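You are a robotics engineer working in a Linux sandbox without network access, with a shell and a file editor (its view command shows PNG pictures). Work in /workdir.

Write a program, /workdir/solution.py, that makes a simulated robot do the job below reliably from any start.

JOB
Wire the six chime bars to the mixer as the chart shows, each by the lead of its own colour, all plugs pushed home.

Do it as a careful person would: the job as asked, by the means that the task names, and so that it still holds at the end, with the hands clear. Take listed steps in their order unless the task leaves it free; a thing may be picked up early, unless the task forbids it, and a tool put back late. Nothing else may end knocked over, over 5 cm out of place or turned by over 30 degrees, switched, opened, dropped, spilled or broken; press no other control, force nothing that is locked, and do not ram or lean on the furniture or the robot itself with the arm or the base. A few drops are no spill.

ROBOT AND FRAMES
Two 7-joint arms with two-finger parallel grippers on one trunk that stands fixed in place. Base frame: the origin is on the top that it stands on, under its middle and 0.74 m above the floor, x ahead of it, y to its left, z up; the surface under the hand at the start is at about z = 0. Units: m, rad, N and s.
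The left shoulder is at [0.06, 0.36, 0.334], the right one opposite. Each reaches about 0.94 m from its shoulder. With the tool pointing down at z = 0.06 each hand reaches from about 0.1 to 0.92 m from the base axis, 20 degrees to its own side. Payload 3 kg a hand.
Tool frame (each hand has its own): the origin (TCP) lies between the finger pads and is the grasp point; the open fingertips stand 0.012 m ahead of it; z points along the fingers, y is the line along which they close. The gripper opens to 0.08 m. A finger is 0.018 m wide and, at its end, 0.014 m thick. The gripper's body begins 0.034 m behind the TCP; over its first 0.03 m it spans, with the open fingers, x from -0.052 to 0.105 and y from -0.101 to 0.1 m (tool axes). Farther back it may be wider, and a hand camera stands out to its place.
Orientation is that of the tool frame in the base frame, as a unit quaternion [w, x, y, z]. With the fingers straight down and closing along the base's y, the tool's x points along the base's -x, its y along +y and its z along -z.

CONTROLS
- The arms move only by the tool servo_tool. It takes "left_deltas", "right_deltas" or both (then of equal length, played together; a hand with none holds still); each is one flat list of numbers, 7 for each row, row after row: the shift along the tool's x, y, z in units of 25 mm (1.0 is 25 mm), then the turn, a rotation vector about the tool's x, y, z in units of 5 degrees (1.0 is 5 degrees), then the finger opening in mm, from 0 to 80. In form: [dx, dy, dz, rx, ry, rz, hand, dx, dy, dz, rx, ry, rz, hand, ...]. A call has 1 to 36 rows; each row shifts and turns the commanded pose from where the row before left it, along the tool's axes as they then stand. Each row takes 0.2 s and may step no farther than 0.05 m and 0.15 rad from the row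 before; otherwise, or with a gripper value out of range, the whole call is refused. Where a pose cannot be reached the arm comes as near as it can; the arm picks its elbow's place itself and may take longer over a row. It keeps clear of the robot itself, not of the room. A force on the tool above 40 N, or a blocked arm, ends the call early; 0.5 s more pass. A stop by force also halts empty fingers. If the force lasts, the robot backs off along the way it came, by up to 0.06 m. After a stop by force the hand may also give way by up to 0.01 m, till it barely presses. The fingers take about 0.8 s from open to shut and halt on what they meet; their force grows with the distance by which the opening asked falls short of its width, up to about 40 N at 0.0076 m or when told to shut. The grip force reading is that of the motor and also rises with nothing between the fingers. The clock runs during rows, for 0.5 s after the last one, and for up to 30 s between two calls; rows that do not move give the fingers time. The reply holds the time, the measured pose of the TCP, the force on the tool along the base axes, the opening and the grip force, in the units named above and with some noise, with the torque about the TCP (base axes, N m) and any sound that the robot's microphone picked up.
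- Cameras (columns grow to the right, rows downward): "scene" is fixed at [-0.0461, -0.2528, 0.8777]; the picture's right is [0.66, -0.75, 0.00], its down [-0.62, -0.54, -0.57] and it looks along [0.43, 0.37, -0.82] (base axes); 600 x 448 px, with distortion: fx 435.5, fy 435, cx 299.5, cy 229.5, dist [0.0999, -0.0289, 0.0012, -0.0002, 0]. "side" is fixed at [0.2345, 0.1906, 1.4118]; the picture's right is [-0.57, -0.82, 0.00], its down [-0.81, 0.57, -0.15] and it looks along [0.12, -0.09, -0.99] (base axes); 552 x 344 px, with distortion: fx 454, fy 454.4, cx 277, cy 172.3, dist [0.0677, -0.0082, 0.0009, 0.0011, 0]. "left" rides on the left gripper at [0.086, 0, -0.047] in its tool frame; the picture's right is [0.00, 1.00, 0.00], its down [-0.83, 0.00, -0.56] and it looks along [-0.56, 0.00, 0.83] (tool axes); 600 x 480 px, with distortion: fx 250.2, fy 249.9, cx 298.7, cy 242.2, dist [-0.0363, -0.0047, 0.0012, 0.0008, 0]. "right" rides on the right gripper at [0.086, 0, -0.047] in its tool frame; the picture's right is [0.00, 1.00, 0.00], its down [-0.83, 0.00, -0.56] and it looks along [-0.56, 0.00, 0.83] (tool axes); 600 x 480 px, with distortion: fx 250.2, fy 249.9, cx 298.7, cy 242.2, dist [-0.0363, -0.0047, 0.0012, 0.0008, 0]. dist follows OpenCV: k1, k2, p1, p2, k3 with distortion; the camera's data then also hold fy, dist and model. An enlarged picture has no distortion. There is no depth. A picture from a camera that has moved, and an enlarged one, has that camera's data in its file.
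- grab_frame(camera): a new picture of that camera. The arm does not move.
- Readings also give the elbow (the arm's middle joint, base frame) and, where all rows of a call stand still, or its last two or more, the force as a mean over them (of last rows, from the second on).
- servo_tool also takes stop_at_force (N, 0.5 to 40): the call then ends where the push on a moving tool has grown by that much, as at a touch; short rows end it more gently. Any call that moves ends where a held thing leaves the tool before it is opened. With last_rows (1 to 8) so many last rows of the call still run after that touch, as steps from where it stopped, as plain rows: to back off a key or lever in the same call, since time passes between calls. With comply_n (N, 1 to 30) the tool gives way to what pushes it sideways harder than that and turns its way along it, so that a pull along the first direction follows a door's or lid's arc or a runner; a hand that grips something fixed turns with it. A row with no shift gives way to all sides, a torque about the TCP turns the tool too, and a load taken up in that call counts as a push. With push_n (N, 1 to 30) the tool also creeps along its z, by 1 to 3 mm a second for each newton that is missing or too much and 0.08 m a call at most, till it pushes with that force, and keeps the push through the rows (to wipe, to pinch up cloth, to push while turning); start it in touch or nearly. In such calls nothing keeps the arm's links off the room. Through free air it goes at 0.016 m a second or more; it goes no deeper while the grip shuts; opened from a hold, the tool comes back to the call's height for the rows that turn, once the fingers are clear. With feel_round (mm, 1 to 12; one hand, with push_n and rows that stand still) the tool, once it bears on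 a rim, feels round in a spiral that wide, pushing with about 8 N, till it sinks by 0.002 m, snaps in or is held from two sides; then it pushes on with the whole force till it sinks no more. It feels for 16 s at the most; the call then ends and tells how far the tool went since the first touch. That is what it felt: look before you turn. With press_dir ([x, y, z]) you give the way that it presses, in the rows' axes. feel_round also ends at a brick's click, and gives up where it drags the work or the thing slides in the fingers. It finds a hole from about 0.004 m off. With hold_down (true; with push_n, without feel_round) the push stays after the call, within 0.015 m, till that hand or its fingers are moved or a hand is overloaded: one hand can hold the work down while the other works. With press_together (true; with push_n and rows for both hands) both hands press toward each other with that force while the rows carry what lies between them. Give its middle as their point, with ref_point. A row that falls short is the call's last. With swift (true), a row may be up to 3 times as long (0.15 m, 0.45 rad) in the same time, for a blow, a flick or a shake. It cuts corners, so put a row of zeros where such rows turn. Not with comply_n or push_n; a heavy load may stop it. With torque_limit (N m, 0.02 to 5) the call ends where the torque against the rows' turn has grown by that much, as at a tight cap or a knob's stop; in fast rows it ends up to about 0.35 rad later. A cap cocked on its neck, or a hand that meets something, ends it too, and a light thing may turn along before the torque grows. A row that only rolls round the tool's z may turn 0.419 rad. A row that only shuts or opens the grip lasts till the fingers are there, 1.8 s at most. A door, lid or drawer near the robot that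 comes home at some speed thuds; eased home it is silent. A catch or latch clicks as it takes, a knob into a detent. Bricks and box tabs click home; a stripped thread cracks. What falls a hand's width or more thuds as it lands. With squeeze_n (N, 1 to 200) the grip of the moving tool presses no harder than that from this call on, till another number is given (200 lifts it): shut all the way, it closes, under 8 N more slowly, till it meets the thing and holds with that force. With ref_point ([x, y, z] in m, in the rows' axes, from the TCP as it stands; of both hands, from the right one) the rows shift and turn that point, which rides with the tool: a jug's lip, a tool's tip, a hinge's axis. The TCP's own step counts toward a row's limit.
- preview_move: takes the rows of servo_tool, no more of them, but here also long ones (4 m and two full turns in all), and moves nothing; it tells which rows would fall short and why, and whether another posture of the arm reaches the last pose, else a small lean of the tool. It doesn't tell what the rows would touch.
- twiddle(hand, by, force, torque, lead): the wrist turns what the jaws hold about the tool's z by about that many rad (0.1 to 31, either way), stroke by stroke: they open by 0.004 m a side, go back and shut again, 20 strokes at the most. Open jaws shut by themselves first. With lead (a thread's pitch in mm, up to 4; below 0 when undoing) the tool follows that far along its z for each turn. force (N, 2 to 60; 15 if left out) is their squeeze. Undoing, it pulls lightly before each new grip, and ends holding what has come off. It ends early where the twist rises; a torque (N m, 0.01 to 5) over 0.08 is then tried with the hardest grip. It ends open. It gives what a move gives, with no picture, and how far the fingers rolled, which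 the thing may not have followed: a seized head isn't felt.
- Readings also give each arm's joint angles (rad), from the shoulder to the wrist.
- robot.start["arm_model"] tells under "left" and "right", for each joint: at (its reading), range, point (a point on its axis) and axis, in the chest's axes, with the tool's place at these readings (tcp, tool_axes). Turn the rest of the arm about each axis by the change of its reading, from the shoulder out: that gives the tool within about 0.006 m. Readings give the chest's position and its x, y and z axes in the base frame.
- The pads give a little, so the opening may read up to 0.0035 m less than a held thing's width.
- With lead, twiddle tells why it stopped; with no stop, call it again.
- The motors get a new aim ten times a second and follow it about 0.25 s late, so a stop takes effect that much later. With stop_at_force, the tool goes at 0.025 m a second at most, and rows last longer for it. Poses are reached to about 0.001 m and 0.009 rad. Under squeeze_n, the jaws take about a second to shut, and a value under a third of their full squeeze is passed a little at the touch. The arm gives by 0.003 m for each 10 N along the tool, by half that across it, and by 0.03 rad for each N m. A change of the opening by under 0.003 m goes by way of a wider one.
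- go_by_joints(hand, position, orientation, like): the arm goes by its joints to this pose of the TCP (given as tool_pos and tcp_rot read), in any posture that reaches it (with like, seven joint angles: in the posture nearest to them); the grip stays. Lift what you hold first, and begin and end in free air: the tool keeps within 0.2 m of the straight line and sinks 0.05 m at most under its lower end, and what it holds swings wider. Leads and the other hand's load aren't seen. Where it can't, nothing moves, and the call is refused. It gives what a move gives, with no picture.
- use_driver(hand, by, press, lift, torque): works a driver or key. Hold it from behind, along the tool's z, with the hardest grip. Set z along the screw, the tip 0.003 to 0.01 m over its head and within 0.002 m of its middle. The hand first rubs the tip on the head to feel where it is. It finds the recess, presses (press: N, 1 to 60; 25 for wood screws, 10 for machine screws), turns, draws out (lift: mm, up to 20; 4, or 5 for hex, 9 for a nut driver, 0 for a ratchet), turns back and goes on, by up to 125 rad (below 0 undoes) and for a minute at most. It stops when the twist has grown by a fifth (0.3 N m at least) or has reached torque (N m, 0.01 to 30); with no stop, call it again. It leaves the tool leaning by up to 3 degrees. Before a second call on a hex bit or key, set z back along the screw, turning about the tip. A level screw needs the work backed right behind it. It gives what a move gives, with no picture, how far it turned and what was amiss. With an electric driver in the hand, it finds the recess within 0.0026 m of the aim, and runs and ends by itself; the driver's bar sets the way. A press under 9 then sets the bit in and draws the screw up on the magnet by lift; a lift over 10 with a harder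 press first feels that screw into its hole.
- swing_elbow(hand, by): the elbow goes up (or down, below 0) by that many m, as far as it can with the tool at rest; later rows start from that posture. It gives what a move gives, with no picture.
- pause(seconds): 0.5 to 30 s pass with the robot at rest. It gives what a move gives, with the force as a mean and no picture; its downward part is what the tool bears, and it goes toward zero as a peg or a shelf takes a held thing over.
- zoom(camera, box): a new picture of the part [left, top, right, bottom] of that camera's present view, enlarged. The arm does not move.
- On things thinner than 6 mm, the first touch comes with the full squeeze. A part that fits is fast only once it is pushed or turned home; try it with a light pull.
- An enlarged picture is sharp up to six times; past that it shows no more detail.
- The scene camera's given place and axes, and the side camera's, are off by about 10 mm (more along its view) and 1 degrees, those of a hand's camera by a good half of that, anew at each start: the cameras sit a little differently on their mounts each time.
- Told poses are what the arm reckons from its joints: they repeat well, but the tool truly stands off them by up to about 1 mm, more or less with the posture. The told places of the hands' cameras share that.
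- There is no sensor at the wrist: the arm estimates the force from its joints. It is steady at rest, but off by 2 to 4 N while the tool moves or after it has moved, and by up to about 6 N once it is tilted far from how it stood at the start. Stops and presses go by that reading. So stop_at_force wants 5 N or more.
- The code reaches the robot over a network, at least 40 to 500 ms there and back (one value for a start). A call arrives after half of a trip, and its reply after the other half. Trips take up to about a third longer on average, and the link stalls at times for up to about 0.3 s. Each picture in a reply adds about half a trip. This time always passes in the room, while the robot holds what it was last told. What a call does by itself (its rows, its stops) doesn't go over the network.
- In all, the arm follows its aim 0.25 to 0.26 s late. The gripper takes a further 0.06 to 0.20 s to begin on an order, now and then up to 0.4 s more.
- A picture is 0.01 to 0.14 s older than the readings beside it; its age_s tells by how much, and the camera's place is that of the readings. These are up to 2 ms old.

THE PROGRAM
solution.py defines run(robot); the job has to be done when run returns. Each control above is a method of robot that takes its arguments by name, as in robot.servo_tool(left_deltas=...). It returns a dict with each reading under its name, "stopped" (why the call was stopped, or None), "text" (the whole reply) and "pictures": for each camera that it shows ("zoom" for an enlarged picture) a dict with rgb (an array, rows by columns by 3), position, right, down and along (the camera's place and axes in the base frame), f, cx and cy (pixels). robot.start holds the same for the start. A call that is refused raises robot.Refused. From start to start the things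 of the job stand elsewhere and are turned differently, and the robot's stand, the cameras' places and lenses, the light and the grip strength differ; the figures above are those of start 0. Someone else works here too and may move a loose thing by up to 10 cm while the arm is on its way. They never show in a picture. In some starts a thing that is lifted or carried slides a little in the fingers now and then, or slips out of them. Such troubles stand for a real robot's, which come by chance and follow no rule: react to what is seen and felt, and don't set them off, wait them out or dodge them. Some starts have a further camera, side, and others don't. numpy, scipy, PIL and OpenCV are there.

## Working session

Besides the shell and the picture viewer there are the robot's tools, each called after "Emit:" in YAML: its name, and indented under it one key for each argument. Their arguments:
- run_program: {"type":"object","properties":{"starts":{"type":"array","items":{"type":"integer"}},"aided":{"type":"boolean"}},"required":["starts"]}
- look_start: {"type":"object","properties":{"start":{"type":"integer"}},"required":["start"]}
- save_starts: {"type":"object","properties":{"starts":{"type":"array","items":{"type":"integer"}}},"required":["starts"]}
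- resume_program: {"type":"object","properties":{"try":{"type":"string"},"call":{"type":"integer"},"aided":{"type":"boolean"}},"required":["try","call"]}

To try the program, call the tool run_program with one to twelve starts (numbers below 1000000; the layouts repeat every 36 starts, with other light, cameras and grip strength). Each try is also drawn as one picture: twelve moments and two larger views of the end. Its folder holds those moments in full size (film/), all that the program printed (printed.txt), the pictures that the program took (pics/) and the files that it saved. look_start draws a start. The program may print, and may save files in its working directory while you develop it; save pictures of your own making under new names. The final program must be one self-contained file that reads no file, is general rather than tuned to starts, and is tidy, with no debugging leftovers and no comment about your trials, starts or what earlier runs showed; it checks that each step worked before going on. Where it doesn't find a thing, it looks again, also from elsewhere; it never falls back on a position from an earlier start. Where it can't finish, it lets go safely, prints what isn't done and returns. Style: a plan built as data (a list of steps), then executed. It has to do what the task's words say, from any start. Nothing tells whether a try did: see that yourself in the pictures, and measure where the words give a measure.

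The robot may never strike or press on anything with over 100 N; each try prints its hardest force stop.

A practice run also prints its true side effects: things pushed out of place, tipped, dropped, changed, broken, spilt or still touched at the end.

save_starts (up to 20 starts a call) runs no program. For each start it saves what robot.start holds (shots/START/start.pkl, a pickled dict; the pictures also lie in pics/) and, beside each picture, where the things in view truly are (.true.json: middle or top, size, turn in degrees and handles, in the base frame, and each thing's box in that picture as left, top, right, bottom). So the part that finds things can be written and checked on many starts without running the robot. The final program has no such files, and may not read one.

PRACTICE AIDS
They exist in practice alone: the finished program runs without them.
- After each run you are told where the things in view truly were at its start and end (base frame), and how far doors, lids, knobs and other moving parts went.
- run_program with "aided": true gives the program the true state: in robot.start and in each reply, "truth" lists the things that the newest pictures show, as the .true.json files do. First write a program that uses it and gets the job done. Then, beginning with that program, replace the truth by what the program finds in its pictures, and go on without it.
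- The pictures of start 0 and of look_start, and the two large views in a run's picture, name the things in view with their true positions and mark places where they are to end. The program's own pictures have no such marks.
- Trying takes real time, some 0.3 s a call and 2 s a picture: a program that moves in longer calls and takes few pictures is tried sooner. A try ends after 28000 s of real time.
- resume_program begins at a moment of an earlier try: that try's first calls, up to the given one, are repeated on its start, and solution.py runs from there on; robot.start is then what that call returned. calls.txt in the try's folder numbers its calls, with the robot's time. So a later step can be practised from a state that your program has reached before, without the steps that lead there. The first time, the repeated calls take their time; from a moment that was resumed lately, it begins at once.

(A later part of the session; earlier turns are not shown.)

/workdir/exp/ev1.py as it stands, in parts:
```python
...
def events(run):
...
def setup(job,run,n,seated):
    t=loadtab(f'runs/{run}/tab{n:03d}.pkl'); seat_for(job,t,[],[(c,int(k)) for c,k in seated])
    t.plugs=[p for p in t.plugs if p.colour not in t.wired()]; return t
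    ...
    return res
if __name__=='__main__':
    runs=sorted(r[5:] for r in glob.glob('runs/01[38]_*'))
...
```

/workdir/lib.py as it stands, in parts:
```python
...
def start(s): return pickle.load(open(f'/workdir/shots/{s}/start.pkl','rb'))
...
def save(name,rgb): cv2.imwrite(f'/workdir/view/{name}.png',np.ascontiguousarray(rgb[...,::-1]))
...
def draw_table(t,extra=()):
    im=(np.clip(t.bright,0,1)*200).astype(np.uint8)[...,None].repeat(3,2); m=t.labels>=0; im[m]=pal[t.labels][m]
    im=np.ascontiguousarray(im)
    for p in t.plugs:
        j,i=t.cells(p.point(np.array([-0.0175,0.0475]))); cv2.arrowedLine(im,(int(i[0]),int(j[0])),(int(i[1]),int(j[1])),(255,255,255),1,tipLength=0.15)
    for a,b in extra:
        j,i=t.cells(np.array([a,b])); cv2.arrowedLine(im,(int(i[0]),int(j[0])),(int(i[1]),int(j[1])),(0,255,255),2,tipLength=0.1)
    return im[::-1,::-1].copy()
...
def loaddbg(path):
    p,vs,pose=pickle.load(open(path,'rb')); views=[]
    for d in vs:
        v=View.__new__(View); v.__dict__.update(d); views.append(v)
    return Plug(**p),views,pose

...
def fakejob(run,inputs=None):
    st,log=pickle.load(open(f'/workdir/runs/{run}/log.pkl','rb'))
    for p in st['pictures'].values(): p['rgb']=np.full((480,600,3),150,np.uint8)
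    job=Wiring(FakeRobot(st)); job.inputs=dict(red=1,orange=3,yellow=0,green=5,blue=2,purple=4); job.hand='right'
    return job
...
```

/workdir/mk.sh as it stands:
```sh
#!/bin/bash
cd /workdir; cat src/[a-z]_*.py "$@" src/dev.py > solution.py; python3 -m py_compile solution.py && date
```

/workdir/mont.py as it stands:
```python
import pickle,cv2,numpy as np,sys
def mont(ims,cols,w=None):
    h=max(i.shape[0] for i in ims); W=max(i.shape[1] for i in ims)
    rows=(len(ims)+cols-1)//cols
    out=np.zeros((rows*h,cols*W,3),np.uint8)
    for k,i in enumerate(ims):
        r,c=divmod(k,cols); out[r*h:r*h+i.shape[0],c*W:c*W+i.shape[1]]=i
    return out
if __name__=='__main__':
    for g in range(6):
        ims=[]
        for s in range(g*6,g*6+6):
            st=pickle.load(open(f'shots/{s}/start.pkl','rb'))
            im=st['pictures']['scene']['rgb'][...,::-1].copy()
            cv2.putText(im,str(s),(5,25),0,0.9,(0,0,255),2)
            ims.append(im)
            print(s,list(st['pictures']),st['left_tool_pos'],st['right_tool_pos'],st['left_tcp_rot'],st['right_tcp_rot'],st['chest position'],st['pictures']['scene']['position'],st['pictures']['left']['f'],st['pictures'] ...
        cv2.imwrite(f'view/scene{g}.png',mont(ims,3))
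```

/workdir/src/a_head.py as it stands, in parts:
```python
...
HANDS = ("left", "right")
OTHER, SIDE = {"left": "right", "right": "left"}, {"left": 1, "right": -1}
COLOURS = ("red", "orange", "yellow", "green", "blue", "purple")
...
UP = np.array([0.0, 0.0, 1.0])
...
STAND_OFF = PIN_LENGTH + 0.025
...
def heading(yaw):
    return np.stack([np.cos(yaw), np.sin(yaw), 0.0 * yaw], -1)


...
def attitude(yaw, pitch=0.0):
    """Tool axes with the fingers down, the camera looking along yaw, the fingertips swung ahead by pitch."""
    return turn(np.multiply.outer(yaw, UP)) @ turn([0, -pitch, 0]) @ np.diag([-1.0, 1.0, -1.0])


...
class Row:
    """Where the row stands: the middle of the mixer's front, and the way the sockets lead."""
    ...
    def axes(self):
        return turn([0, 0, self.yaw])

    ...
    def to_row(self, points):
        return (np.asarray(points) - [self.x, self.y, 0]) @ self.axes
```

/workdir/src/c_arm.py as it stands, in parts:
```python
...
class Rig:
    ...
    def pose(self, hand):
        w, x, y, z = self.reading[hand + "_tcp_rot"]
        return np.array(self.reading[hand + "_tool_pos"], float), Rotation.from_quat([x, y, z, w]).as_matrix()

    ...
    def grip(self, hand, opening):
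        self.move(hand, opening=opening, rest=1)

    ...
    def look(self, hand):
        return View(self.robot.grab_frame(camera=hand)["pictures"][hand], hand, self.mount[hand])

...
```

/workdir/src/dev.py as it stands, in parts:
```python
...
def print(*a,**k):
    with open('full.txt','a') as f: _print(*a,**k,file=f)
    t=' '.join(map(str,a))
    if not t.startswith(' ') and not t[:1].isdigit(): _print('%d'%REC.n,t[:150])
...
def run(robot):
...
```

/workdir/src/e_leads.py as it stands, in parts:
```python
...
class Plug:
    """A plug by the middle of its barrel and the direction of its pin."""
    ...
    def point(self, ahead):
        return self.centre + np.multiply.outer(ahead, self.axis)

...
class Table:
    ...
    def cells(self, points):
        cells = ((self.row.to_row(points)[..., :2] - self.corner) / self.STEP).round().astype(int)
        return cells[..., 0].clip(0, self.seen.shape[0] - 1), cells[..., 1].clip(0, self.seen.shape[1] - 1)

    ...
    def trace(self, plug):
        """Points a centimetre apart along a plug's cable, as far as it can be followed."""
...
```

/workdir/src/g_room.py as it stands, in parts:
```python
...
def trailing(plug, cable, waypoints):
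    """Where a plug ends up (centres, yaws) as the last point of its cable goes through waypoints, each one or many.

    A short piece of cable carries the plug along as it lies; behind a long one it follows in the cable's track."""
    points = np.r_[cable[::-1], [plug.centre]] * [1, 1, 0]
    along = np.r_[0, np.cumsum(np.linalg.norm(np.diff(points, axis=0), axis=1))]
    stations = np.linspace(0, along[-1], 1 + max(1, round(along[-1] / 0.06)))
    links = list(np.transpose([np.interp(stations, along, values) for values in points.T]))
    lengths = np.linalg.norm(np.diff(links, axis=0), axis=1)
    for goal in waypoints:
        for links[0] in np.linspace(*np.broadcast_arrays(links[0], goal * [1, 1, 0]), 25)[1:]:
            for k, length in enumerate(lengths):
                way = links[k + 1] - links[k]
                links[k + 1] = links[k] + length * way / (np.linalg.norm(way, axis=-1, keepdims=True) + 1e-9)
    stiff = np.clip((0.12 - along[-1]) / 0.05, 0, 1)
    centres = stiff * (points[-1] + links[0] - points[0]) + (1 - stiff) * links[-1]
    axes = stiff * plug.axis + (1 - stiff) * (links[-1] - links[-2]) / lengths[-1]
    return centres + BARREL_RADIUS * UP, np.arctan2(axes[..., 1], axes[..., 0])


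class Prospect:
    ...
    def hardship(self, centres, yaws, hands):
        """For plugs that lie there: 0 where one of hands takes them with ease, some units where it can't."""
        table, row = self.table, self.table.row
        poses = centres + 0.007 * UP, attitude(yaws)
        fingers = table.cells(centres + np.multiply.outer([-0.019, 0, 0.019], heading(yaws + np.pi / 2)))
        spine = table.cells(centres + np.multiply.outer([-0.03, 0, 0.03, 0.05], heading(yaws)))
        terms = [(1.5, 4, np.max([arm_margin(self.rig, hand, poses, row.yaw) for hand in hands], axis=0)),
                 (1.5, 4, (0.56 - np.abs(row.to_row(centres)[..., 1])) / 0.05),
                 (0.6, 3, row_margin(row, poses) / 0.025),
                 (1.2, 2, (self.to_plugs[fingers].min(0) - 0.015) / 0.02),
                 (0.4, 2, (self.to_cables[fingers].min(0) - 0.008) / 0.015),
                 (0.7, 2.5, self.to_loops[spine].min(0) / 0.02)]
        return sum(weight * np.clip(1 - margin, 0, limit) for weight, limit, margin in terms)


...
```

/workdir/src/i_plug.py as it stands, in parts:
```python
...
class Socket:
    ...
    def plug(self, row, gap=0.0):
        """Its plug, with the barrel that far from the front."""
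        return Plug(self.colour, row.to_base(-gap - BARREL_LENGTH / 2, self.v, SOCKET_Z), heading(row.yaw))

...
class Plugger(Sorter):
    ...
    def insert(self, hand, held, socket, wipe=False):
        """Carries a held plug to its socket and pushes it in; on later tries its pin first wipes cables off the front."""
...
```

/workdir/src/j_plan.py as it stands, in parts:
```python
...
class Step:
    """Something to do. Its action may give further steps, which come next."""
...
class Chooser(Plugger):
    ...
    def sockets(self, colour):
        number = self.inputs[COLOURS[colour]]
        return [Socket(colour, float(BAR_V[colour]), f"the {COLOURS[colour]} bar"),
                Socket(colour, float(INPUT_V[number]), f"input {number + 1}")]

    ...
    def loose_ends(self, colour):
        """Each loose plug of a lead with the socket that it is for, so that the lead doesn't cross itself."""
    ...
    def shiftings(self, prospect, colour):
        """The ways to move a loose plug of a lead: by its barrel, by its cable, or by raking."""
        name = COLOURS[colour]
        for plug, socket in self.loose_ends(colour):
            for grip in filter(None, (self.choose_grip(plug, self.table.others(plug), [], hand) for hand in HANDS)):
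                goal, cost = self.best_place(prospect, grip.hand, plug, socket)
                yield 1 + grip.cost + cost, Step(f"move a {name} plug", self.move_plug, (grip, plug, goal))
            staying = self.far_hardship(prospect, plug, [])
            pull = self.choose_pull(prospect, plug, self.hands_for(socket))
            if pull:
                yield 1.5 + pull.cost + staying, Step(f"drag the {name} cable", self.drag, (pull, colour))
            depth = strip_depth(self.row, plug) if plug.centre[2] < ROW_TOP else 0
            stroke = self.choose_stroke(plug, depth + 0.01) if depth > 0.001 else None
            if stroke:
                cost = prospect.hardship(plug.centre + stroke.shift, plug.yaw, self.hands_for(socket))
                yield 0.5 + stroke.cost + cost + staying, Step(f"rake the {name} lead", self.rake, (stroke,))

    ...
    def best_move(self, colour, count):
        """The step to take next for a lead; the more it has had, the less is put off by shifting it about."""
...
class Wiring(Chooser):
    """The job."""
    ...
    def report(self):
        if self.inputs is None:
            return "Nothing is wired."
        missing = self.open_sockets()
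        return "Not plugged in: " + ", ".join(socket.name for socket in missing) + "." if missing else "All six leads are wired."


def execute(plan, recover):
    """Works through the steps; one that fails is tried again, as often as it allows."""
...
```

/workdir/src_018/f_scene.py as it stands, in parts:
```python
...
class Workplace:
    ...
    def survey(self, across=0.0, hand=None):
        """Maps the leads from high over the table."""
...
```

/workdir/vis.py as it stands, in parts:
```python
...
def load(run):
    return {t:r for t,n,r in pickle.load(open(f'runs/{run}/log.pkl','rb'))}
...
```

```bash
cd /workdir; python3 - <<'E'
import pickle,re
res=pickle.load(open('ev1.pkl','rb'))
for r in res:
    if r[8]==2 and r[3].startswith('plug') and not r[5].startswith('plug'):
        print(r[0].replace('_start','s'),r[1],r[2],r[3][5:],'|',' '.join(re.sub(r'(plug into |the | a \w+ plug| \w+ cable| \w+ lead|put )','',m).replace(' ','_') for m in r[6]))
E
```

```text
013s37 192 blue the blue bar | blue_bar_3.9 in3_2.8 move_2.8 move_3.1 drag_blue_cable_2.4 move_2.8 drag_blue_cable_3.1
013s37 282 red input 2 | in2_6.7 drag_red_cable_9.8 move_6.0 move_6.9 drag_red_cable_10.3
013s37 416 green the green bar | green_bar_4.6 move_4.8 drag_green_cable_6.0 drag_green_cable_7.6 rake_green_lead_3.2
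013s38 135 red the red bar | red_bar_3.3 in2_3.3 move_4.8 move_3.1 move_3.5 move_3.5 drag_red_cable_3.2
013s38 201 yellow input 1 | in1_3.8 drag_yellow_cable_3.6 move_6.3 move_6.6 move_4.0 drag_blue_cable_6.0 drag_blue_cable_3.1
013s42 216 blue the blue bar | blue_bar_2.8 in3_3.1 move_4.0 move_4.6 drag_blue_cable_4.2 move_5.1 move_4.2 drag_blue_cable_2.7
013s42 441 green the green bar | green_bar_2.2 in6_2.4 move_3.7 drag_green_cable_7.4 move_4.4 move_3.1 drag_green_cable_2.2
013s43 371 green the green bar | green_bar_3.9 in6_7.1 move_4.9 move_4.4 drag_green_cable_5.0 move_2.7 drag_green_cable_7.2
013s43 435 purple input 5 | in5_5.7 drag_purple_cable_5.1 move_4.3 drag_purple_cable_5.3
013s43 502 orange the orange bar | orange_bar_4.3 move_3.2 drag_orange_cable_6.3 move_3.3 drag_orange_cable_3.8
013s47 345 green the green bar | green_bar_3.3 in6_4.2 move_3.9 drag_green_cable_4.1 move_1.6 drag_green_cable_4.7
013s47 409 purple input 5 | in5_4.4 drag_purple_cable_3.7 move_3.0 drag_purple_cable_5.0 drag_orange_cable_5.6 move_3.3 drag_orange_cable_6.0
013s49 177 blue the blue bar | blue_bar_3.2 move_3.8 drag_blue_cable_3.7 drag_red_cable_5.3 move_2.7 drag_red_cable_5.1
013s49 382 green input 6 | in6_6.4 drag_green_cable_5.4 move_3.7 drag_green_cable_5.2
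013s51 295 green the green bar | green_bar_4.4 in6_3.2 move_3.8 move_4.6 rake_green_lead_3.0 move_4.9 move_4.0 drag_green_cable_4.5
013s51 432 purple the purple bar | purple_bar_3.5 in5_3.7 move_6.9 move_5.0 drag_purple_cable_4.2 move_2.2 drag_purple_cable_4.4
013s56 277 yellow the yellow bar | yellow_bar_2.8 in1_3.1 move_2.9 move_1.9 drag_yellow_cable_2.3 move_3.6 drag_yellow_cable_3.9
013s56 349 red the red bar | red_bar_3.4 in2_6.6 move_4.3 drag_red_cable_7.1 move_3.1 drag_red_cable_4.4
013s56 399 green input 6 | in6_6.3 move_5.7 move_4.1 drag_green_cable_10.0
013s56 466 purple input 5 | in5_4.9 move_4.5 drag_purple_cable_5.5 move_3.1 drag_purple_cable_5.2
013s66 240 blue the blue bar | blue_bar_2.8 in3_4.4 move_2.5 drag_blue_cable_3.1 move_2.5
013s66 304 green the green bar | green_bar_3.5 in6_2.6 move_5.4 drag_green_cable_4.8 move_1.8 drag_green_cable_4.0
013s66 318 green the green bar | green_bar_2.8 in6_2.5 move_4.1 drag_green_cable_3.0 move_1.8 drag_green_cable_3.4
013s66 332 green input 6 | green_bar_2.8 in6_2.6 move_4.2 drag_green_cable_3.0 move_1.8 drag_green_cable_3.4
013s69 159 blue the blue bar | blue_bar_3.2 in3_4.0 move_2.6 move_2.9 drag_blue_cable_3.0 move_4.3 move_3.2 drag_blue_cable_3.8
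013s69 404 purple input 5 | in5_7.1 drag_purple_cable_4.7 move_6.2 move_3.3 drag_purple_cable_8.3
013s80 343 blue input 3 | in3_5.3 drag_blue_cable_3.6 move_3.6 move_5.0
013s80 454 purple input 5 | in5_3.8 drag_purple_cable_2.5 move_3.0 drag_purple_cable_4.9
013s80 565 orange the orange bar | orange_bar_3.7 move_2.7 drag_orange_cable_5.5 drag_orange_cable_3.6
018s108 292 yellow input 1 | in1_5.7 move_5.3 move_5.1 drag_yellow_cable_8.7
018s108 308 yellow input 1 | in1_5.8 move_5.3 move_5.0 drag_yellow_cable_8.8
018s108 378 green input 6 | in6_4.3 drag_green_cable_2.7 move_3.8 move_1.7 drag_green_cable_5.2 move_3.1 drag_purple_cable_7.3 drag_purple_cable_6.8
018s108 819 orange input 4 | in4_7.2 drag_orange_cable_5.5 move_3.8 move_3.7 drag_orange_cable_8.0
018s111 426 purple input 5 | in5_7.8 drag_purple_cable_3.9 move_3.6 move_2.8 drag_purple_cable_8.4
018s112 304 red input 2 | in2_8.7 drag_red_cable_5.2 move_4.4 move_4.3 drag_red_cable_8.6 move_3.6 move_3.8 drag_green_cable_6.4 drag_green_cable_4.5
018s112 441 green the green bar | green_bar_3.3 in6_3.4 move_3.4 move_4.1 drag_green_cable_3.7 move_1.3 drag_green_cable_3.7
018s112 493 orange input 4 | in4_6.5 move_3.2 drag_orange_cable_5.4 move_4.5 drag_orange_cable_8.6
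018s118 350 green the green bar | green_bar_2.0 in6_4.6 move_2.0 drag_green_cable_2.8 move_1.2 drag_green_cable_2.0
018s118 401 purple input 5 | in5_4.2 drag_purple_cable_2.7 move_4.4 move_3.1 drag_purple_cable_5.7
018s122 201 red input 2 | in2_3.9 drag_red_cable_2.7 move_3.3 move_3.4 drag_red_cable_4.7 move_1.8 move_2.1 drag_purple_cable_2.6 move_1.5 drag_purple_cable_1.9
018s131 198 blue the blue bar | blue_bar_2.7 move_2.2 move_2.1 drag_blue_cable_4.0 drag_blue_cable_3.3
018s131 265 green the green bar | green_bar_2.8 in6_3.9 move_2.8 move_2.5 drag_green_cable_4.1 move_3.2 drag_green_cable_3.8
018s131 383 orange input 4 | in4_6.6 move_3.0 drag_orange_cable_4.8 move_3.5 drag_orange_cable_7.1
018s133 291 red input 2 | in2_6.3 move_2.9 drag_red_cable_3.6 move_2.8 move_3.0 drag_red_cable_6.1
018s133 502 orange input 4 | in4_7.0 move_5.0 drag_orange_cable_5.1 move_3.6 drag_orange_cable_8.4
018s134 204 blue the blue bar | blue_bar_3.5 move_2.9 move_2.7 drag_blue_cable_2.9 drag_blue_cable_4.1 rake_blue_lead_1.1
018s134 490 purple input 5 | in5_6.5 drag_purple_cable_4.3 move_4.4 move_3.0 drag_purple_cable_9.3 move_1.8 drag_orange_cable_4.5 move_3.0 drag_orange_cable_4.2
```

```bash
cd /workdir; cat > exp/ev2.py <<'E'
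import sys; sys.path.insert(0,'exp')
from ev1 import *
res=pickle.load(open('ev1.pkl','rb'))
rows=[]
for i,r in enumerate(res):
    if r[8]==2 and r[3].startswith('plug') and r[4]:
        c=[float(m.split()[-1]) for m in r[6] if m.startswith('plug into '+r[3][5:])]
        k=0
        for q in res[i+1:]:
            if q[0]!=r[0] or q[2]!=r[2] or (q[3].startswith('plug') and q[4]): break
            k+=1 if q[3]!='rake' else 0
        if c: rows.append((c[0],k))
rows=np.array(rows)
for a,b in ((0,1),(1,2),(2,3),(3,4),(4,5),(5,10)):
    k=rows[(rows[:,0]>=a)&(rows[:,0]<b),1]; print(a,b,len(k),np.bincount(k.astype(int)))
def show(run,n):
    job=fakejob(run); lib.print=lambda *a,**k:None
    for m,c,kind,seated,ok in events(run):
        if m==n: break
    t=setup(job,run,n,seated); st=job.best_move(c,0); ex=[]
    if st.name.startswith('move'): g,p,goal=st.args; ex=[(p.centre,goal.centre),(goal.point(-0.0175),goal.point(0.0475))]
    elif st.name.startswith('draw'): s,goal=st.args; p=s.plug(t.row,STAND_OFF); ex=[(p.centre,goal.centre),(goal.point(-0.0175),goal.point(0.0475))]
    elif st.name.startswith(('drag','rake')): ex=[(st.args[0].pose[0],st.args[0].pose[0]+st.args[0].shift)]
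    im=draw_table(t,ex)
    if st.name.startswith(('move','draw')):
        for far,_ in job.loose_ends(p.colour):
            if far is not p:
                ce,y=trailing(far,np.r_[t.trace(far),[p.tail]],[goal.tail]); q=Plug(0,ce,heading(y))
                j,i=t.cells(q.point(np.array([-0.0175,0.0475]))); H,W=im.shape[:2]; cv2.arrowedLine(im,(int(W-i[0]),int(H-j[0])),(int(W-i[1]),int(H-j[1])),(0,0,0),3,tipLength=0.2)
    im=cv2.resize(im[70:470,200:1160],(600,250),interpolation=cv2.INTER_AREA); cv2.putText(im,f'{run[4:]} {n} {COLOURS[c]}: {st.name}',(4,244),0,0.5,(0,0,0),1); return im
if __name__=='__main__':
    a=sys.argv[1:]; ims=[show(x.split(':')[0].replace('s','_start'),int(x.split(':')[1])) for x in a]
    while len(ims)%3: ims.append(0*ims[0])
    save('a',np.vstack([np.hstack(ims[i:i+3]) for i in range(0,len(ims),3)]))
E
./py exp/ev2.py 013s37:282 013s43:435 013s43:502 013s49:382 013s56:399 013s69:404 018s108:292 018s111:426 018s112:304 018s112:493 018s118:350 018s131:198 018s134:490 018s120:204 018s120:794
```

```text
0 1 16 [14  2]
1 2 38 [33  4  0  0  0  0  1]
2 3 38 [21 10  2  4  1]
3 4 27 [11  9  1  1  1  4]
4 5 9 [1 3 3 2]
5 10 16 [1 7 0 2 2 0 2 0 0 0 0 1 0 0 0 0 0 0 1]
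```

View /workdir/view/a.png

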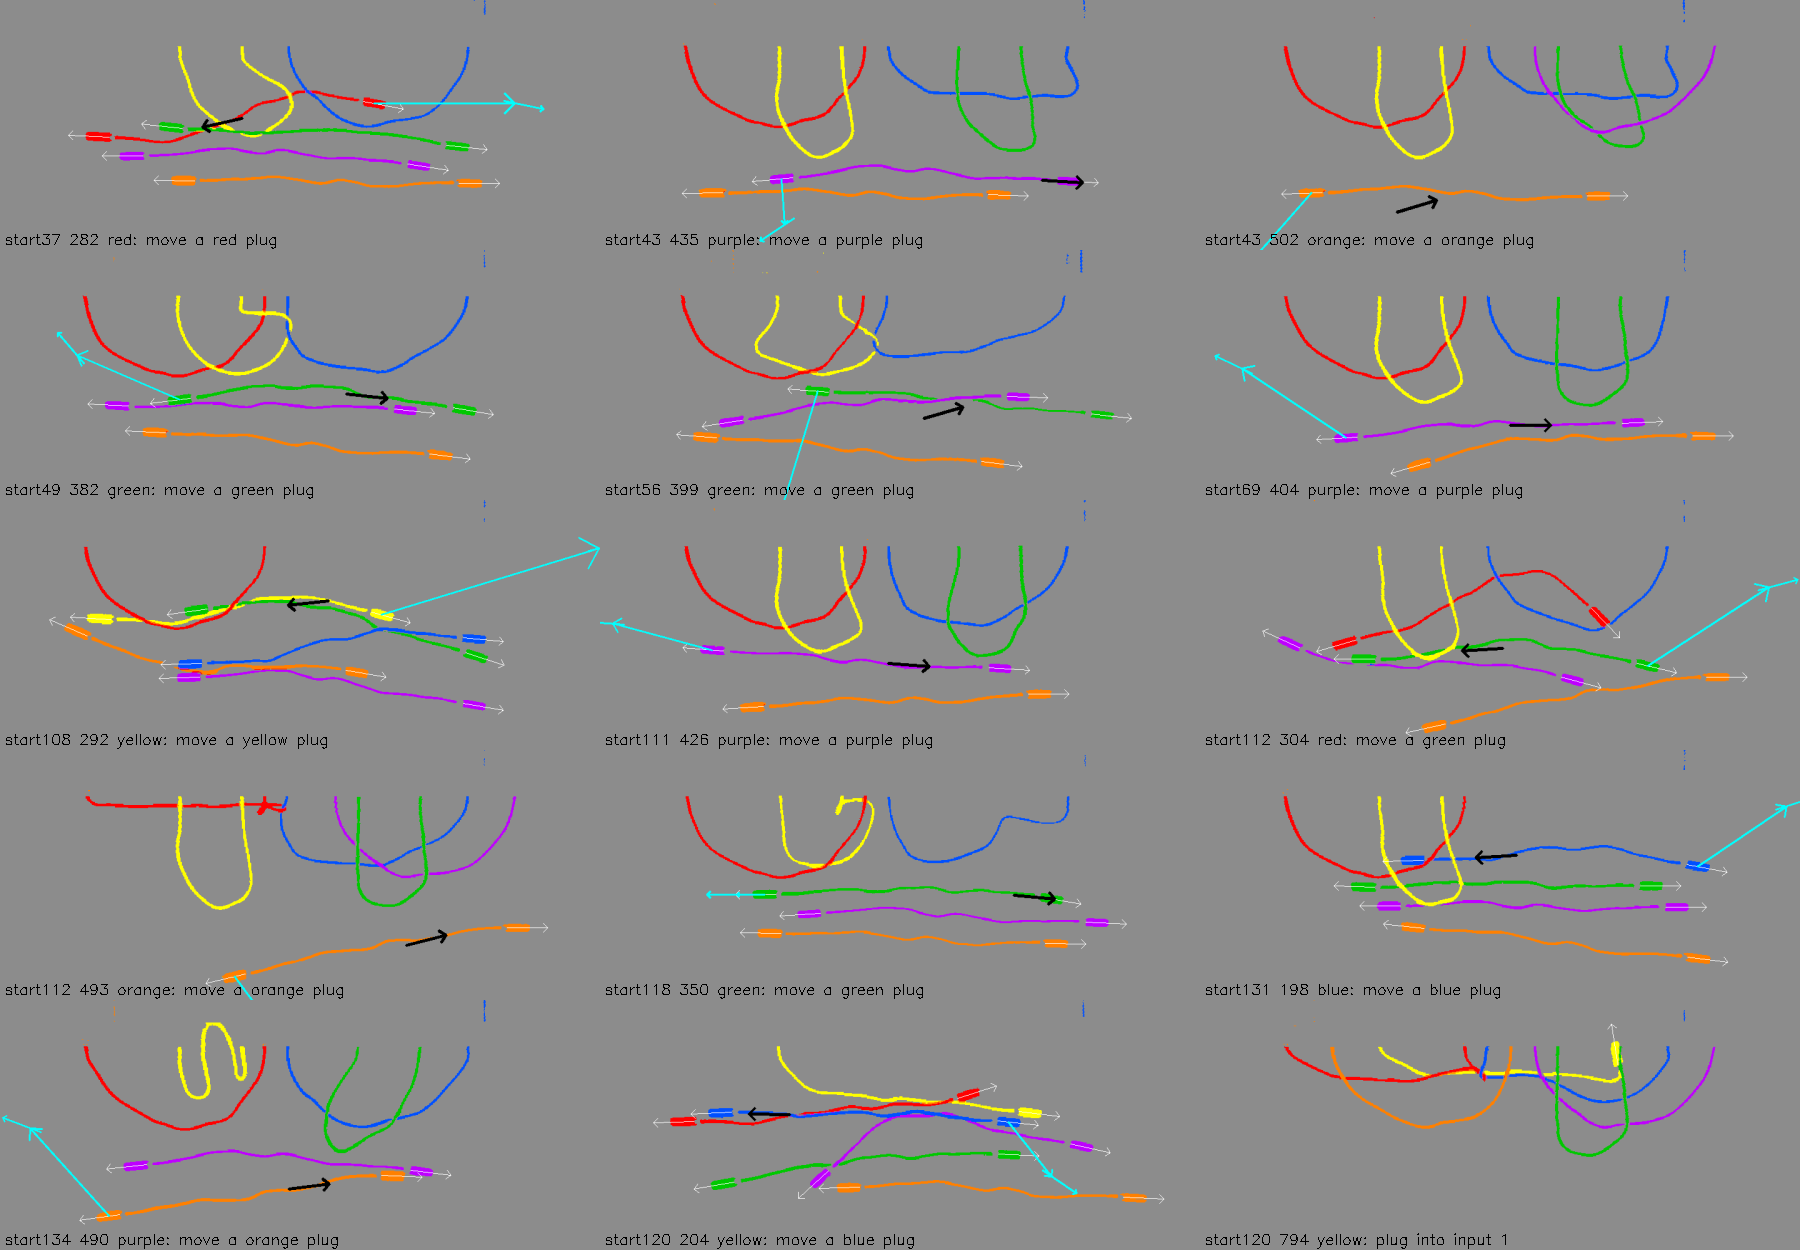

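```bash
cd /workdir; cat > sub.py <<'E'
def sub(f,a,b):
    f='/workdir/src/'+f; s=open(f).read(); assert s.count(a)==1,(f,a,s.count(a)); open(f,'w').write(s.replace(a,b))
def cut(f,a,b,new=''):
    f='/workdir/src/'+f; s=open(f).read(); i=s.index(a); j=s.index(b,i) if b else len(s); open(f,'w').write(s[:i]+new+s[j:])
E
python3 - <<'E'
from sub import *
sub('g_room.py','''                 (1.5, 4, (0.56 - np.abs(row.to_row(centres)[..., 1])) / 0.05),''','''                 (1.5, 4, np.minimum(u + 0.39, 0.53 - np.abs(v)) / 0.05),''')
sub('g_room.py','''        poses = centres + 0.007 * UP, attitude(yaws)
        fingers''','''        u, v, _ = np.moveaxis(row.to_row(centres), -1, 0)
        poses = centres + 0.007 * UP, attitude(yaws)
        fingers''')
sub('j_plan.py','yield 1 + grip.cost + cost','yield 1.4 + grip.cost + cost')
sub('j_plan.py','yield 1.5 + pull.cost','yield 1.8 + pull.cost')
sub('j_plan.py','f"move a {name} plug"','f"move a plug of the {name} lead"')
sub('g_room.py','''        for links[0] in np.linspace(*np.broadcast_arrays(links[0], goal * [1, 1, 0]), 25)[1:]:
''','''        for head in np.linspace(*np.broadcast_arrays(links[0], goal * [1, 1, 0]), 25)[1:]:
            links[0] = head
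''')
E
cat > exp/e10.py <<'E'

def run(robot):
    job = Wiring(robot)
    def given():
        job.inputs=dict(red=1,orange=3,yellow=0,green=5,blue=2,purple=4)
        s108 = abs(job.row.y-0.1)<0.03
        for c,k in ([(c,k) for c in (0,2,3,4) for k in (0,1)] if s108 else [(c,k) for c in range(6) for k in (0,1) if (c,k)!=(2,1)]):
            s=job.sockets(c)[k]; job.seated[s]=s.plug(job.row)
        return [Step('check',job.inspect,(job.sockets(4)[0],))] if s108 else [Step("wire", job.wiring_steps)]
    plan = [Step("raise the hands", job.raise_hands), Step("find the row", job.find_row, tries=3, vital=True),
        Step("calibrate the right camera", job.calibrate, ("right",), tries=3, vital=True),
        Step("calibrate the left camera", job.calibrate, ("left",), tries=3, vital=True),
        Step('given',given), Step("clear the left hand", job.park, ("left",)), Step("clear the right hand", job.park, ("right",))]
    execute(plan, job.recover)
    print(job.report())
E
./mk.sh exp/e10.py; sed -n '527,530p' runs/018_start108/calls.txt | cut -c1-100;  sed -n '790,796p' runs/018_start120/calls.txt | cut -c1-100; python3 -c "
import pickle
for r,n in (('018_start108',508),('018_start120',794)): print(pickle.load(open(f'/workdir/runs/{r}/tab{n}.pkl','rb'))['row'])"
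```

```text
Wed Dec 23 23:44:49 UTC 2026
527 901.5 s servo_tool
528 901.6 s zoom
529 902.7 s servo_tool
530 903.7 s servo_tool
790 1365.8 s zoom
791 1367.5 s go_by_joints
792 1368.7 s pause
793 1368.9 s zoom
794 1369.2 s zoom
795 1371.9 s go_by_joints
796 1373.2 s pause
{'x': np.float64(0.459504828525561), 'y': np.float64(0.09964616617902938), 'yaw': np.float64(0.0004871259469298698)}
{'x': np.float64(0.45918571651039575), 'y': np.float64(0.0996594359182562), 'yaw': np.float64(0.0019799589173097646)}
```

```bash
cd /workdir; sed -i "s/s108 = abs(job.row.y-0.1)<0.03/s108 = robot.start['right_tool_pos'][2]<0.2/" exp/e10.py; ./mk.sh exp/e10.py
```

```text
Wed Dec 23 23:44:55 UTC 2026
```

Emit:
resume_program:
  try: "018_start108"
  call: 528

```text
start 108: the program crashed; ended at 902 s after 0 calls; force stops 0; side effects: none; picture: runs/019_start108/film.png
truly, at the start (base frame, m): red pickup lead middle [0.438, 0.226, 0.003]; red jack plug middle [0.434, 0.464, 0.007], turned 178.0 degrees; red jack plug middle [0.441, -0.012, 0.007], turned 176.0 degrees; orange pickup lead middle [0.296, 0.224, 0.003]; orange jack plug middle [0.295, 0.462, 0.007], turned 166.0 degrees; orange jack plug middle [0.297, -0.014, 0.007], turned 5.0 degrees; yellow pickup lead middle [0.39, 0.191, 0.003]; yellow jack plug middle [0.388, 0.428, 0.007], turned -179.0 degrees; yellow jack plug middle [0.396, -0.046, 0.007], turned -6.0 degrees; green pickup lead middle [0.369, 0.029, 0.004]; green jack plug middle [0.304, -0.198, 0.007], turned 167.0 degrees; green jack plug middle [0.42, 0.257, 0.007], turned -2.0 degrees; blue pickup lead middle [0.375, 0.056, 0.004]; blue jack plug middle [0.377, -0.181, 0.007], turned -180.0 degrees; blue jack plug middle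 [0.365, 0.292, 0.007], turned -2.0 degrees; purple pickup lead middle [0.212, 0.049, 0.003]
truly, at the end (base frame, m): red pickup lead middle [0.342, 0.291, 0.015]; red jack plug middle [0.453, 0.42, 0.036], turned -81.0 degrees; red jack plug middle [0.453, 0.153, 0.036], turned -92.0 degrees; orange pickup lead middle [0.238, 0.235, 0.003]; orange jack plug middle [0.292, 0.464, 0.007], turned -24.0 degrees; orange jack plug middle [0.222, -0.001, 0.007], turned -8.0 degrees; yellow pickup lead middle [0.384, 0.192, 0.028]; yellow jack plug middle [0.453, 0.28, 0.036], turned -90.0 degrees; yellow jack plug middle [0.453, 0.188, 0.036], turned -90.0 degrees; green pickup lead middle [0.42, -0.081, 0.017]; green jack plug middle [0.453, -0.08, 0.036], turned -90.0 degrees; green jack plug middle [0.453, 0.012, 0.036], turned -88.0 degrees; blue pickup lead middle [0.34, -0.013, 0.018]; blue jack plug middle [0.449, -0.15, 0.036], turned -86.0 degrees; blue jack plug middle [0.453, 0.118, 0.036], turned 90.0 degrees; purple pickup lead middle [0.205, 0.049, 0.003]
0 real time 0, in calls 0
Traceback (most recent call last):
  File "solution.py", line 1926, in run
    _run(rec)
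    ~~~~^^^^^
  File "solution.py", line 1854, in run
    job = Wiring(robot)
  File "solution.py", line 1756, in __init__
    super().__init__(robot)
    ~~~~~~~~~~~~~~~~^^^^^^^
  File "solution.py", line 1214, in __init__
    super().__init__(robot)
    ~~~~~~~~~~~~~~~~^^^^^^^
  File "solution.py", line 844, in __init__
    self.rig = Rig(robot)
               ~~~^^^^^^^
  File "solution.py", line 303, in __init__
    self.lens = {h: start["pictures"][h] for h in HANDS}
                    ~~~~~~~~~~~~~~~~~^^^
KeyError: 'left'
```

Emit:
resume_program:
  try: "018_start120"
  call: 794

```text
start 120: the program crashed; ended at 1371 s after 0 calls; force stops 0; side effects: none; picture: runs/020_start120/film.png
truly, at the start (base frame, m): red pickup lead middle [0.37, 0.224, 0.004]; red jack plug middle [0.306, 0.453, 0.007], turned -162.0 degrees; red jack plug middle [0.433, -0.006, 0.007], turned 3.0 degrees; orange pickup lead middle [0.195, -0.048, 0.003]; orange jack plug middle [0.199, 0.19, 0.007], turned 2.0 degrees; orange jack plug middle [0.182, -0.285, 0.007], turned 177.0 degrees; yellow pickup lead middle [0.414, 0.08, 0.003]; yellow jack plug middle [0.438, 0.317, 0.007], turned 169.0 degrees; yellow jack plug middle [0.393, -0.157, 0.007], turned 171.0 degrees; green pickup lead middle [0.245, 0.153, 0.003]; green jack plug middle [0.285, -0.081, 0.007], turned 20.0 degrees; green jack plug middle [0.204, 0.388, 0.007], turned 20.0 degrees; blue pickup lead middle [0.354, 0.149, 0.004]; blue jack plug middle [0.36, -0.089, 0.007], turned 2.0 degrees; blue jack plug middle [0.348, 0.387, 0.007], turned -163.0 degrees; purple pickup lead middle [0.31, 0.029, 0.003]
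truly, at the end (base frame, m): red pickup lead middle [0.379, 0.248, 0.028]; red jack plug middle [0.453, 0.42, 0.036], turned -89.0 degrees; red jack plug middle [0.453, 0.152, 0.036], turned 132.0 degrees; orange pickup lead middle [0.341, 0.212, 0.018]; orange jack plug middle [0.453, 0.35, 0.036], turned -92.0 degrees; orange jack plug middle [0.453, 0.083, 0.036], turned -89.0 degrees; yellow pickup lead middle [0.383, 0.094, 0.01]; yellow jack plug middle [0.452, 0.28, 0.036], turned 89.0 degrees; yellow jack plug middle [0.423, -0.088, 0.007], turned 97.0 degrees; green pickup lead middle [0.324, -0.041, 0.018]; green jack plug middle [0.453, -0.08, 0.036], turned -91.0 degrees; green jack plug middle [0.453, 0.013, 0.036], turned -93.0 degrees; blue pickup lead middle [0.37, -0.007, 0.014]; blue jack plug middle [0.453, -0.15, 0.036], turned 89.0 degrees; blue jack plug middle [0.453, 0.118, 0.036], turned 90.0 degrees; purple pickup lead middle [0.341, -0.09, 0.017]
0 real time 0, in calls 0
Traceback (most recent call last):
  File "solution.py", line 1926, in run
    _run(rec)
    ~~~~^^^^^
  File "solution.py", line 1854, in run
    job = Wiring(robot)
  File "solution.py", line 1756, in __init__
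    super().__init__(robot)
    ~~~~~~~~~~~~~~~~^^^^^^^
  File "solution.py", line 1214, in __init__
    super().__init__(robot)
    ~~~~~~~~~~~~~~~~^^^^^^^
  File "solution.py", line 844, in __init__
    self.rig = Rig(robot)
               ~~~^^^^^^^
  File "solution.py", line 303, in __init__
    self.lens = {h: start["pictures"][h] for h in HANDS}
                    ~~~~~~~~~~~~~~~~~^^^
KeyError: 'left'
```

```bash
cd /workdir; python3 - <<'E'
s=open('exp/e10.py').read()
if 'grab_frame' not in s:
    s=s.replace("    job = Wiring(robot)\n","    robot.start['pictures'] = {h: robot.grab_frame(camera=h)['pictures'][h] for h in HANDS}\n    job = Wiring(robot)\n")
open('exp/e10.py','w').write(s)
E
cat exp/e10.py | head -8; ./mk.sh exp/e10.py
```

```text
def run(robot):
    robot.start['pictures'] = {h: robot.grab_frame(camera=h)['pictures'][h] for h in HANDS}
    job = Wiring(robot)
    def given():
        job.inputs=dict(red=1,orange=3,yellow=0,green=5,blue=2,purple=4)
        s108 = robot.start['right_tool_pos'][2]<0.2
        for c,k in ([(c,k) for c in (0,2,3,4) for k in (0,1)] if s108 else [(c,k) for c in range(6) for k in (0,1) if (c,k)!=(2,1)]):
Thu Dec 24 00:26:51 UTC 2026
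```

Emit:
resume_program:
  try: "018_start108"
  call: 528

```text
start 108: the program ran to its end; ended at 965 s after 56 calls; force stops 0; side effects: none; picture: runs/021_start108/film.png
truly, at the start (base frame, m): red pickup lead middle [0.438, 0.226, 0.003]; red jack plug middle [0.434, 0.464, 0.007], turned 178.0 degrees; red jack plug middle [0.441, -0.012, 0.007], turned 176.0 degrees; orange pickup lead middle [0.296, 0.224, 0.003]; orange jack plug middle [0.295, 0.462, 0.007], turned 166.0 degrees; orange jack plug middle [0.297, -0.014, 0.007], turned 5.0 degrees; yellow pickup lead middle [0.39, 0.191, 0.003]; yellow jack plug middle [0.388, 0.428, 0.007], turned -179.0 degrees; yellow jack plug middle [0.396, -0.046, 0.007], turned -6.0 degrees; green pickup lead middle [0.369, 0.029, 0.004]; green jack plug middle [0.304, -0.198, 0.007], turned 167.0 degrees; green jack plug middle [0.42, 0.257, 0.007], turned -2.0 degrees; blue pickup lead middle [0.375, 0.056, 0.004]; blue jack plug middle [0.377, -0.181, 0.007], turned -180.0 degrees; blue jack plug middle [0.365, 0.292, 0.007], turned -2.0 degrees; purple pickup lead middle [0.212, 0.049, 0.003]
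truly, at the end (base frame, m): red pickup lead middle [0.342, 0.291, 0.015]; red jack plug middle [0.453, 0.42, 0.036], turned -81.0 degrees; red jack plug middle [0.453, 0.153, 0.036], turned -92.0 degrees; orange pickup lead middle [0.238, 0.235, 0.003]; orange jack plug middle [0.292, 0.464, 0.007], turned -24.0 degrees; orange jack plug middle [0.222, -0.001, 0.007], turned -8.0 degrees; yellow pickup lead middle [0.384, 0.192, 0.028]; yellow jack plug middle [0.453, 0.28, 0.036], turned -90.0 degrees; yellow jack plug middle [0.453, 0.188, 0.036], turned -90.0 degrees; green pickup lead middle [0.42, -0.081, 0.017]; green jack plug middle [0.453, -0.08, 0.036], turned -90.0 degrees; green jack plug middle [0.453, 0.012, 0.036], turned -88.0 degrees; blue pickup lead middle [0.34, -0.013, 0.018]; blue jack plug middle [0.449, -0.15, 0.036], turned -86.0 degrees; blue jack plug middle [0.453, 0.118, 0.036], turned 90.0 degrees; purple pickup lead middle [0.205, 0.049, 0.003]
26 calibrate the right camera: the right camera couldn't be calibrated
41 calibrate the right camera: the right camera couldn't be calibrated
56 calibrate the right camera: the right camera couldn't be calibrated
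56 Nothing is wired.
56 real time 43, in calls 40
```

Emit:
resume_program:
  try: "018_start120"
  call: 794

```text
start 120: the program ran to its end; ended at 1440 s after 56 calls; force stops 0; side effects: none; picture: runs/022_start120/film.png
truly, at the start (base frame, m): red pickup lead middle [0.37, 0.224, 0.004]; red jack plug middle [0.306, 0.453, 0.007], turned -162.0 degrees; red jack plug middle [0.433, -0.006, 0.007], turned 3.0 degrees; orange pickup lead middle [0.195, -0.048, 0.003]; orange jack plug middle [0.199, 0.19, 0.007], turned 2.0 degrees; orange jack plug middle [0.182, -0.285, 0.007], turned 177.0 degrees; yellow pickup lead middle [0.414, 0.08, 0.003]; yellow jack plug middle [0.438, 0.317, 0.007], turned 169.0 degrees; yellow jack plug middle [0.393, -0.157, 0.007], turned 171.0 degrees; green pickup lead middle [0.245, 0.153, 0.003]; green jack plug middle [0.285, -0.081, 0.007], turned 20.0 degrees; green jack plug middle [0.204, 0.388, 0.007], turned 20.0 degrees; blue pickup lead middle [0.354, 0.149, 0.004]; blue jack plug middle [0.36, -0.089, 0.007], turned 2.0 degrees; blue jack plug middle [0.348, 0.387, 0.007], turned -163.0 degrees; purple pickup lead middle [0.31, 0.029, 0.003]
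truly, at the end (base frame, m): red pickup lead middle [0.379, 0.248, 0.028]; red jack plug middle [0.453, 0.42, 0.036], turned -89.0 degrees; red jack plug middle [0.453, 0.152, 0.036], turned 132.0 degrees; orange pickup lead middle [0.341, 0.212, 0.018]; orange jack plug middle [0.453, 0.35, 0.036], turned -92.0 degrees; orange jack plug middle [0.453, 0.083, 0.036], turned -89.0 degrees; yellow pickup lead middle [0.383, 0.094, 0.01]; yellow jack plug middle [0.452, 0.28, 0.036], turned 89.0 degrees; yellow jack plug middle [0.423, -0.088, 0.007], turned 97.0 degrees; green pickup lead middle [0.324, -0.041, 0.018]; green jack plug middle [0.453, -0.08, 0.036], turned -91.0 degrees; green jack plug middle [0.453, 0.013, 0.036], turned -93.0 degrees; blue pickup lead middle [0.37, -0.007, 0.014]; blue jack plug middle [0.453, -0.15, 0.036], turned 89.0 degrees; blue jack plug middle [0.453, 0.118, 0.036], turned 90.0 degrees; purple pickup lead middle [0.341, -0.09, 0.017]
26 calibrate the right camera: the right camera couldn't be calibrated
41 calibrate the right camera: the right camera couldn't be calibrated
56 calibrate the right camera: the right camera couldn't be calibrated
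56 Nothing is wired.
56 real time 50, in calls 46
```

```bash
cd /workdir; cat > mkres.py <<'E'
# mkres.py RUN:call:seated:steps ...  -> exp/res.py (practice harness for resume_program)
from lib import *
import sys
out={}
for a in sys.argv[1:]:
    run,call,seated,steps=a.split(':',3); call=int(call); mounts={}
    for f in sorted(glob.glob(f'runs/{run}/dbg*.pkl')):
        for v in loaddbg(f)[1]:
            mounts[v.hand]=np.r_[v.told_axes@(v.at-v.told_at),Rotation.from_matrix((v.axes@v.told_axes.T).T).as_rotvec()].tolist()
        if len(mounts)==2: break
    row={k:float(v) for k,v in pickle.load(open(sorted(glob.glob(f'runs/{run}/tab*.pkl'))[-1],'rb'))['row'].items()}
    clock=float(open(f'runs/{run}/calls.txt').read().split('\n')[call-1].split()[1])
    out[clock]=(row,mounts,seated,steps)
open('exp/res.py','w').write('''
def run(robot):
    cases=%r
    row,mounts,seated,steps=cases[min(cases,key=lambda t:abs(t-robot.start.get('clock',0)-1))] if 'clock' in robot.start else cases[min(cases,key=lambda t:abs(t-robot.pause(seconds=0.5)['clock']))]
    robot.start.update(robot.pause(seconds=0.5))
    robot.start['pictures'] = {h: robot.grab_frame(camera=h)['pictures'][h] for h in HANDS}
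    job = Wiring(robot); job.row=Row(**row); job.rig.mount={h:np.array(m) for h,m in mounts.items()}
    job.inputs=dict(red=1,orange=3,yellow=0,green=5,blue=2,purple=4)
    job.hand=min(HANDS,key=lambda h:job.rig.pose(h)[0][2])
    for w in seated.split(','):
        for k in ((0,1) if len(w)==1 else (int(w[1]),)) if w else ():
            s=job.sockets('roygbp'.index(w[0]))[k]; job.seated[s]=s.plug(job.row)
    def gains():
        for h in (job.hand,OTHER[job.hand]): job.survey(hand=h)
    plan=[Step('gains',gains,tries=2)]+eval(steps)+[Step("clear the left hand", job.park, ("left",)), Step("clear the right hand", job.park, ("right",))]
    execute(plan, job.recover)
    print(job.report())
'''%out)
print(list(out))
E
./py mkres.py "018_start108:528:r,y,g,b:[Step('check',job.inspect,(job.sockets(4)[0],))]" "018_start120:794:r,o,y0,g,b,p:[Step('wire',job.wiring_steps)]"; ./mk.sh exp/res.py
```

```text
[901.6, 1369.2]
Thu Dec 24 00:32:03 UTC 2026
```

Emit:
resume_program:
  try: "018_start108"
  call: 528

```text
start 108: the program ran to its end; ended at 1016 s after 51 calls; force stops 0; side effects: none; picture: runs/023_start108/film.png
truly, at the start (base frame, m): red pickup lead middle [0.438, 0.226, 0.003]; red jack plug middle [0.434, 0.464, 0.007], turned 178.0 degrees; red jack plug middle [0.441, -0.012, 0.007], turned 176.0 degrees; orange pickup lead middle [0.296, 0.224, 0.003]; orange jack plug middle [0.295, 0.462, 0.007], turned 166.0 degrees; orange jack plug middle [0.297, -0.014, 0.007], turned 5.0 degrees; yellow pickup lead middle [0.39, 0.191, 0.003]; yellow jack plug middle [0.388, 0.428, 0.007], turned -179.0 degrees; yellow jack plug middle [0.396, -0.046, 0.007], turned -6.0 degrees; green pickup lead middle [0.369, 0.029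, 0.004]; green jack plug middle [0.304, -0.198, 0.007], turned 167.0 degrees; green jack plug middle [0.42, 0.257, 0.007], turned -2.0 degrees; blue pickup lead middle [0.375, 0.056, 0.004]; blue jack plug middle [0.377, -0.181, 0.007], turned -180.0 degrees; blue jack plug middle [0.365, 0.292, 0.007], turned -2.0 degrees; purple pickup lead middle [0.212, 0.049, 0.003]
truly, at the end (base frame, m): red pickup lead middle [0.342, 0.291, 0.015]; red jack plug middle [0.453, 0.42, 0.036], turned -81.0 degrees; red jack plug middle [0.453, 0.153, 0.036], turned -92.0 degrees; orange pickup lead middle [0.238, 0.235, 0.003]; orange jack plug middle [0.292, 0.464, 0.007], turned -24.0 degrees; orange jack plug middle [0.222, -0.001, 0.007], turned -8.0 degrees; yellow pickup lead middle [0.384, 0.192, 0.028]; yellow jack plug middle [0.453, 0.28, 0.036], turned -90.0 degrees; yellow jack plug middle [0.453, 0.188, 0.036], turned -90.0 degrees; green pickup lead middle [0.418, -0.084, 0.017]; green jack plug middle [0.453, -0.08, 0.036], turned -89.0 degrees; green jack plug middle [0.453, 0.012, 0.036], turned -88.0 degrees; blue pickup lead middle [0.342, -0.014, 0.018]; blue jack plug middle [0.453, -0.15, 0.036], turned -90.0 degrees; blue jack plug middle [0.453, 0.117, 0.036], turned 90.0 degrees; purple pickup lead middle [0.205, 0.049, 0.003]
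51 Not plugged in: the orange bar, input 4, the purple bar, input 5.
51 real time 134, in calls 132
```

Emit:
resume_program:
  try: "018_start120"
  call: 794

```text
start 120: the program ran to its end; ended at 2037 s after 306 calls; force stops 0; side effects: none; picture: runs/024_start120/film.png
truly, at the start (base frame, m): red pickup lead middle [0.37, 0.224, 0.004]; red jack plug middle [0.306, 0.453, 0.007], turned -162.0 degrees; red jack plug middle [0.433, -0.006, 0.007], turned 3.0 degrees; orange pickup lead middle [0.195, -0.048, 0.003]; orange jack plug middle [0.199, 0.19, 0.007], turned 2.0 degrees; orange jack plug middle [0.182, -0.285, 0.007], turned 177.0 degrees; yellow pickup lead middle [0.414, 0.08, 0.003]; yellow jack plug middle [0.438, 0.317, 0.007], turned 169.0 degrees; yellow jack plug middle [0.393, -0.157, 0.007], turned 171.0 degrees; green pickup lead middle [0.245, 0.153, 0.003]; green jack plug middle [0.285, -0.081, 0.007], turned 20.0 degrees; green jack plug middle [0.204, 0.388, 0.007], turned 20.0 degrees; blue pickup lead middle [0.354, 0.149, 0.004]; blue jack plug middle [0.36, -0.089, 0.007], turned 2.0 degrees; blue jack plug middle [0.348, 0.387, 0.007], turned -163.0 degrees; purple pickup lead middle [0.31, 0.029, 0.003]
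truly, at the end (base frame, m): red pickup lead middle [0.374, 0.25, 0.032]; red jack plug middle [0.453, 0.42, 0.036], turned -89.0 degrees; red jack plug middle [0.453, 0.152, 0.036], turned 149.0 degrees; orange pickup lead middle [0.341, 0.21, 0.019]; orange jack plug middle [0.453, 0.35, 0.036], turned -91.0 degrees; orange jack plug middle [0.453, 0.083, 0.036], turned -91.0 degrees; yellow pickup lead middle [0.43, 0.255, 0.026]; yellow jack plug middle [0.449, 0.28, 0.036], turned -96.0 degrees; yellow jack plug middle [0.453, 0.188, 0.036], turned 92.0 degrees; green pickup lead middle [0.323, -0.041, 0.018]; green jack plug middle [0.453, -0.08, 0.036], turned -101.0 degrees; green jack plug middle [0.453, 0.013, 0.036], turned -92.0 degrees; blue pickup lead middle [0.363, -0.004, 0.015]; blue jack plug middle [0.453, -0.15, 0.036], turned 90.0 degrees; blue jack plug middle [0.453, 0.118, 0.036], turned 90.0 degrees; purple pickup lead middle [0.341, -0.09, 0.017]
31 rake the leads clear of the row: the left hand didn't get down to the table
306 All six leads are wired.
306 real time 808, in calls 792
```

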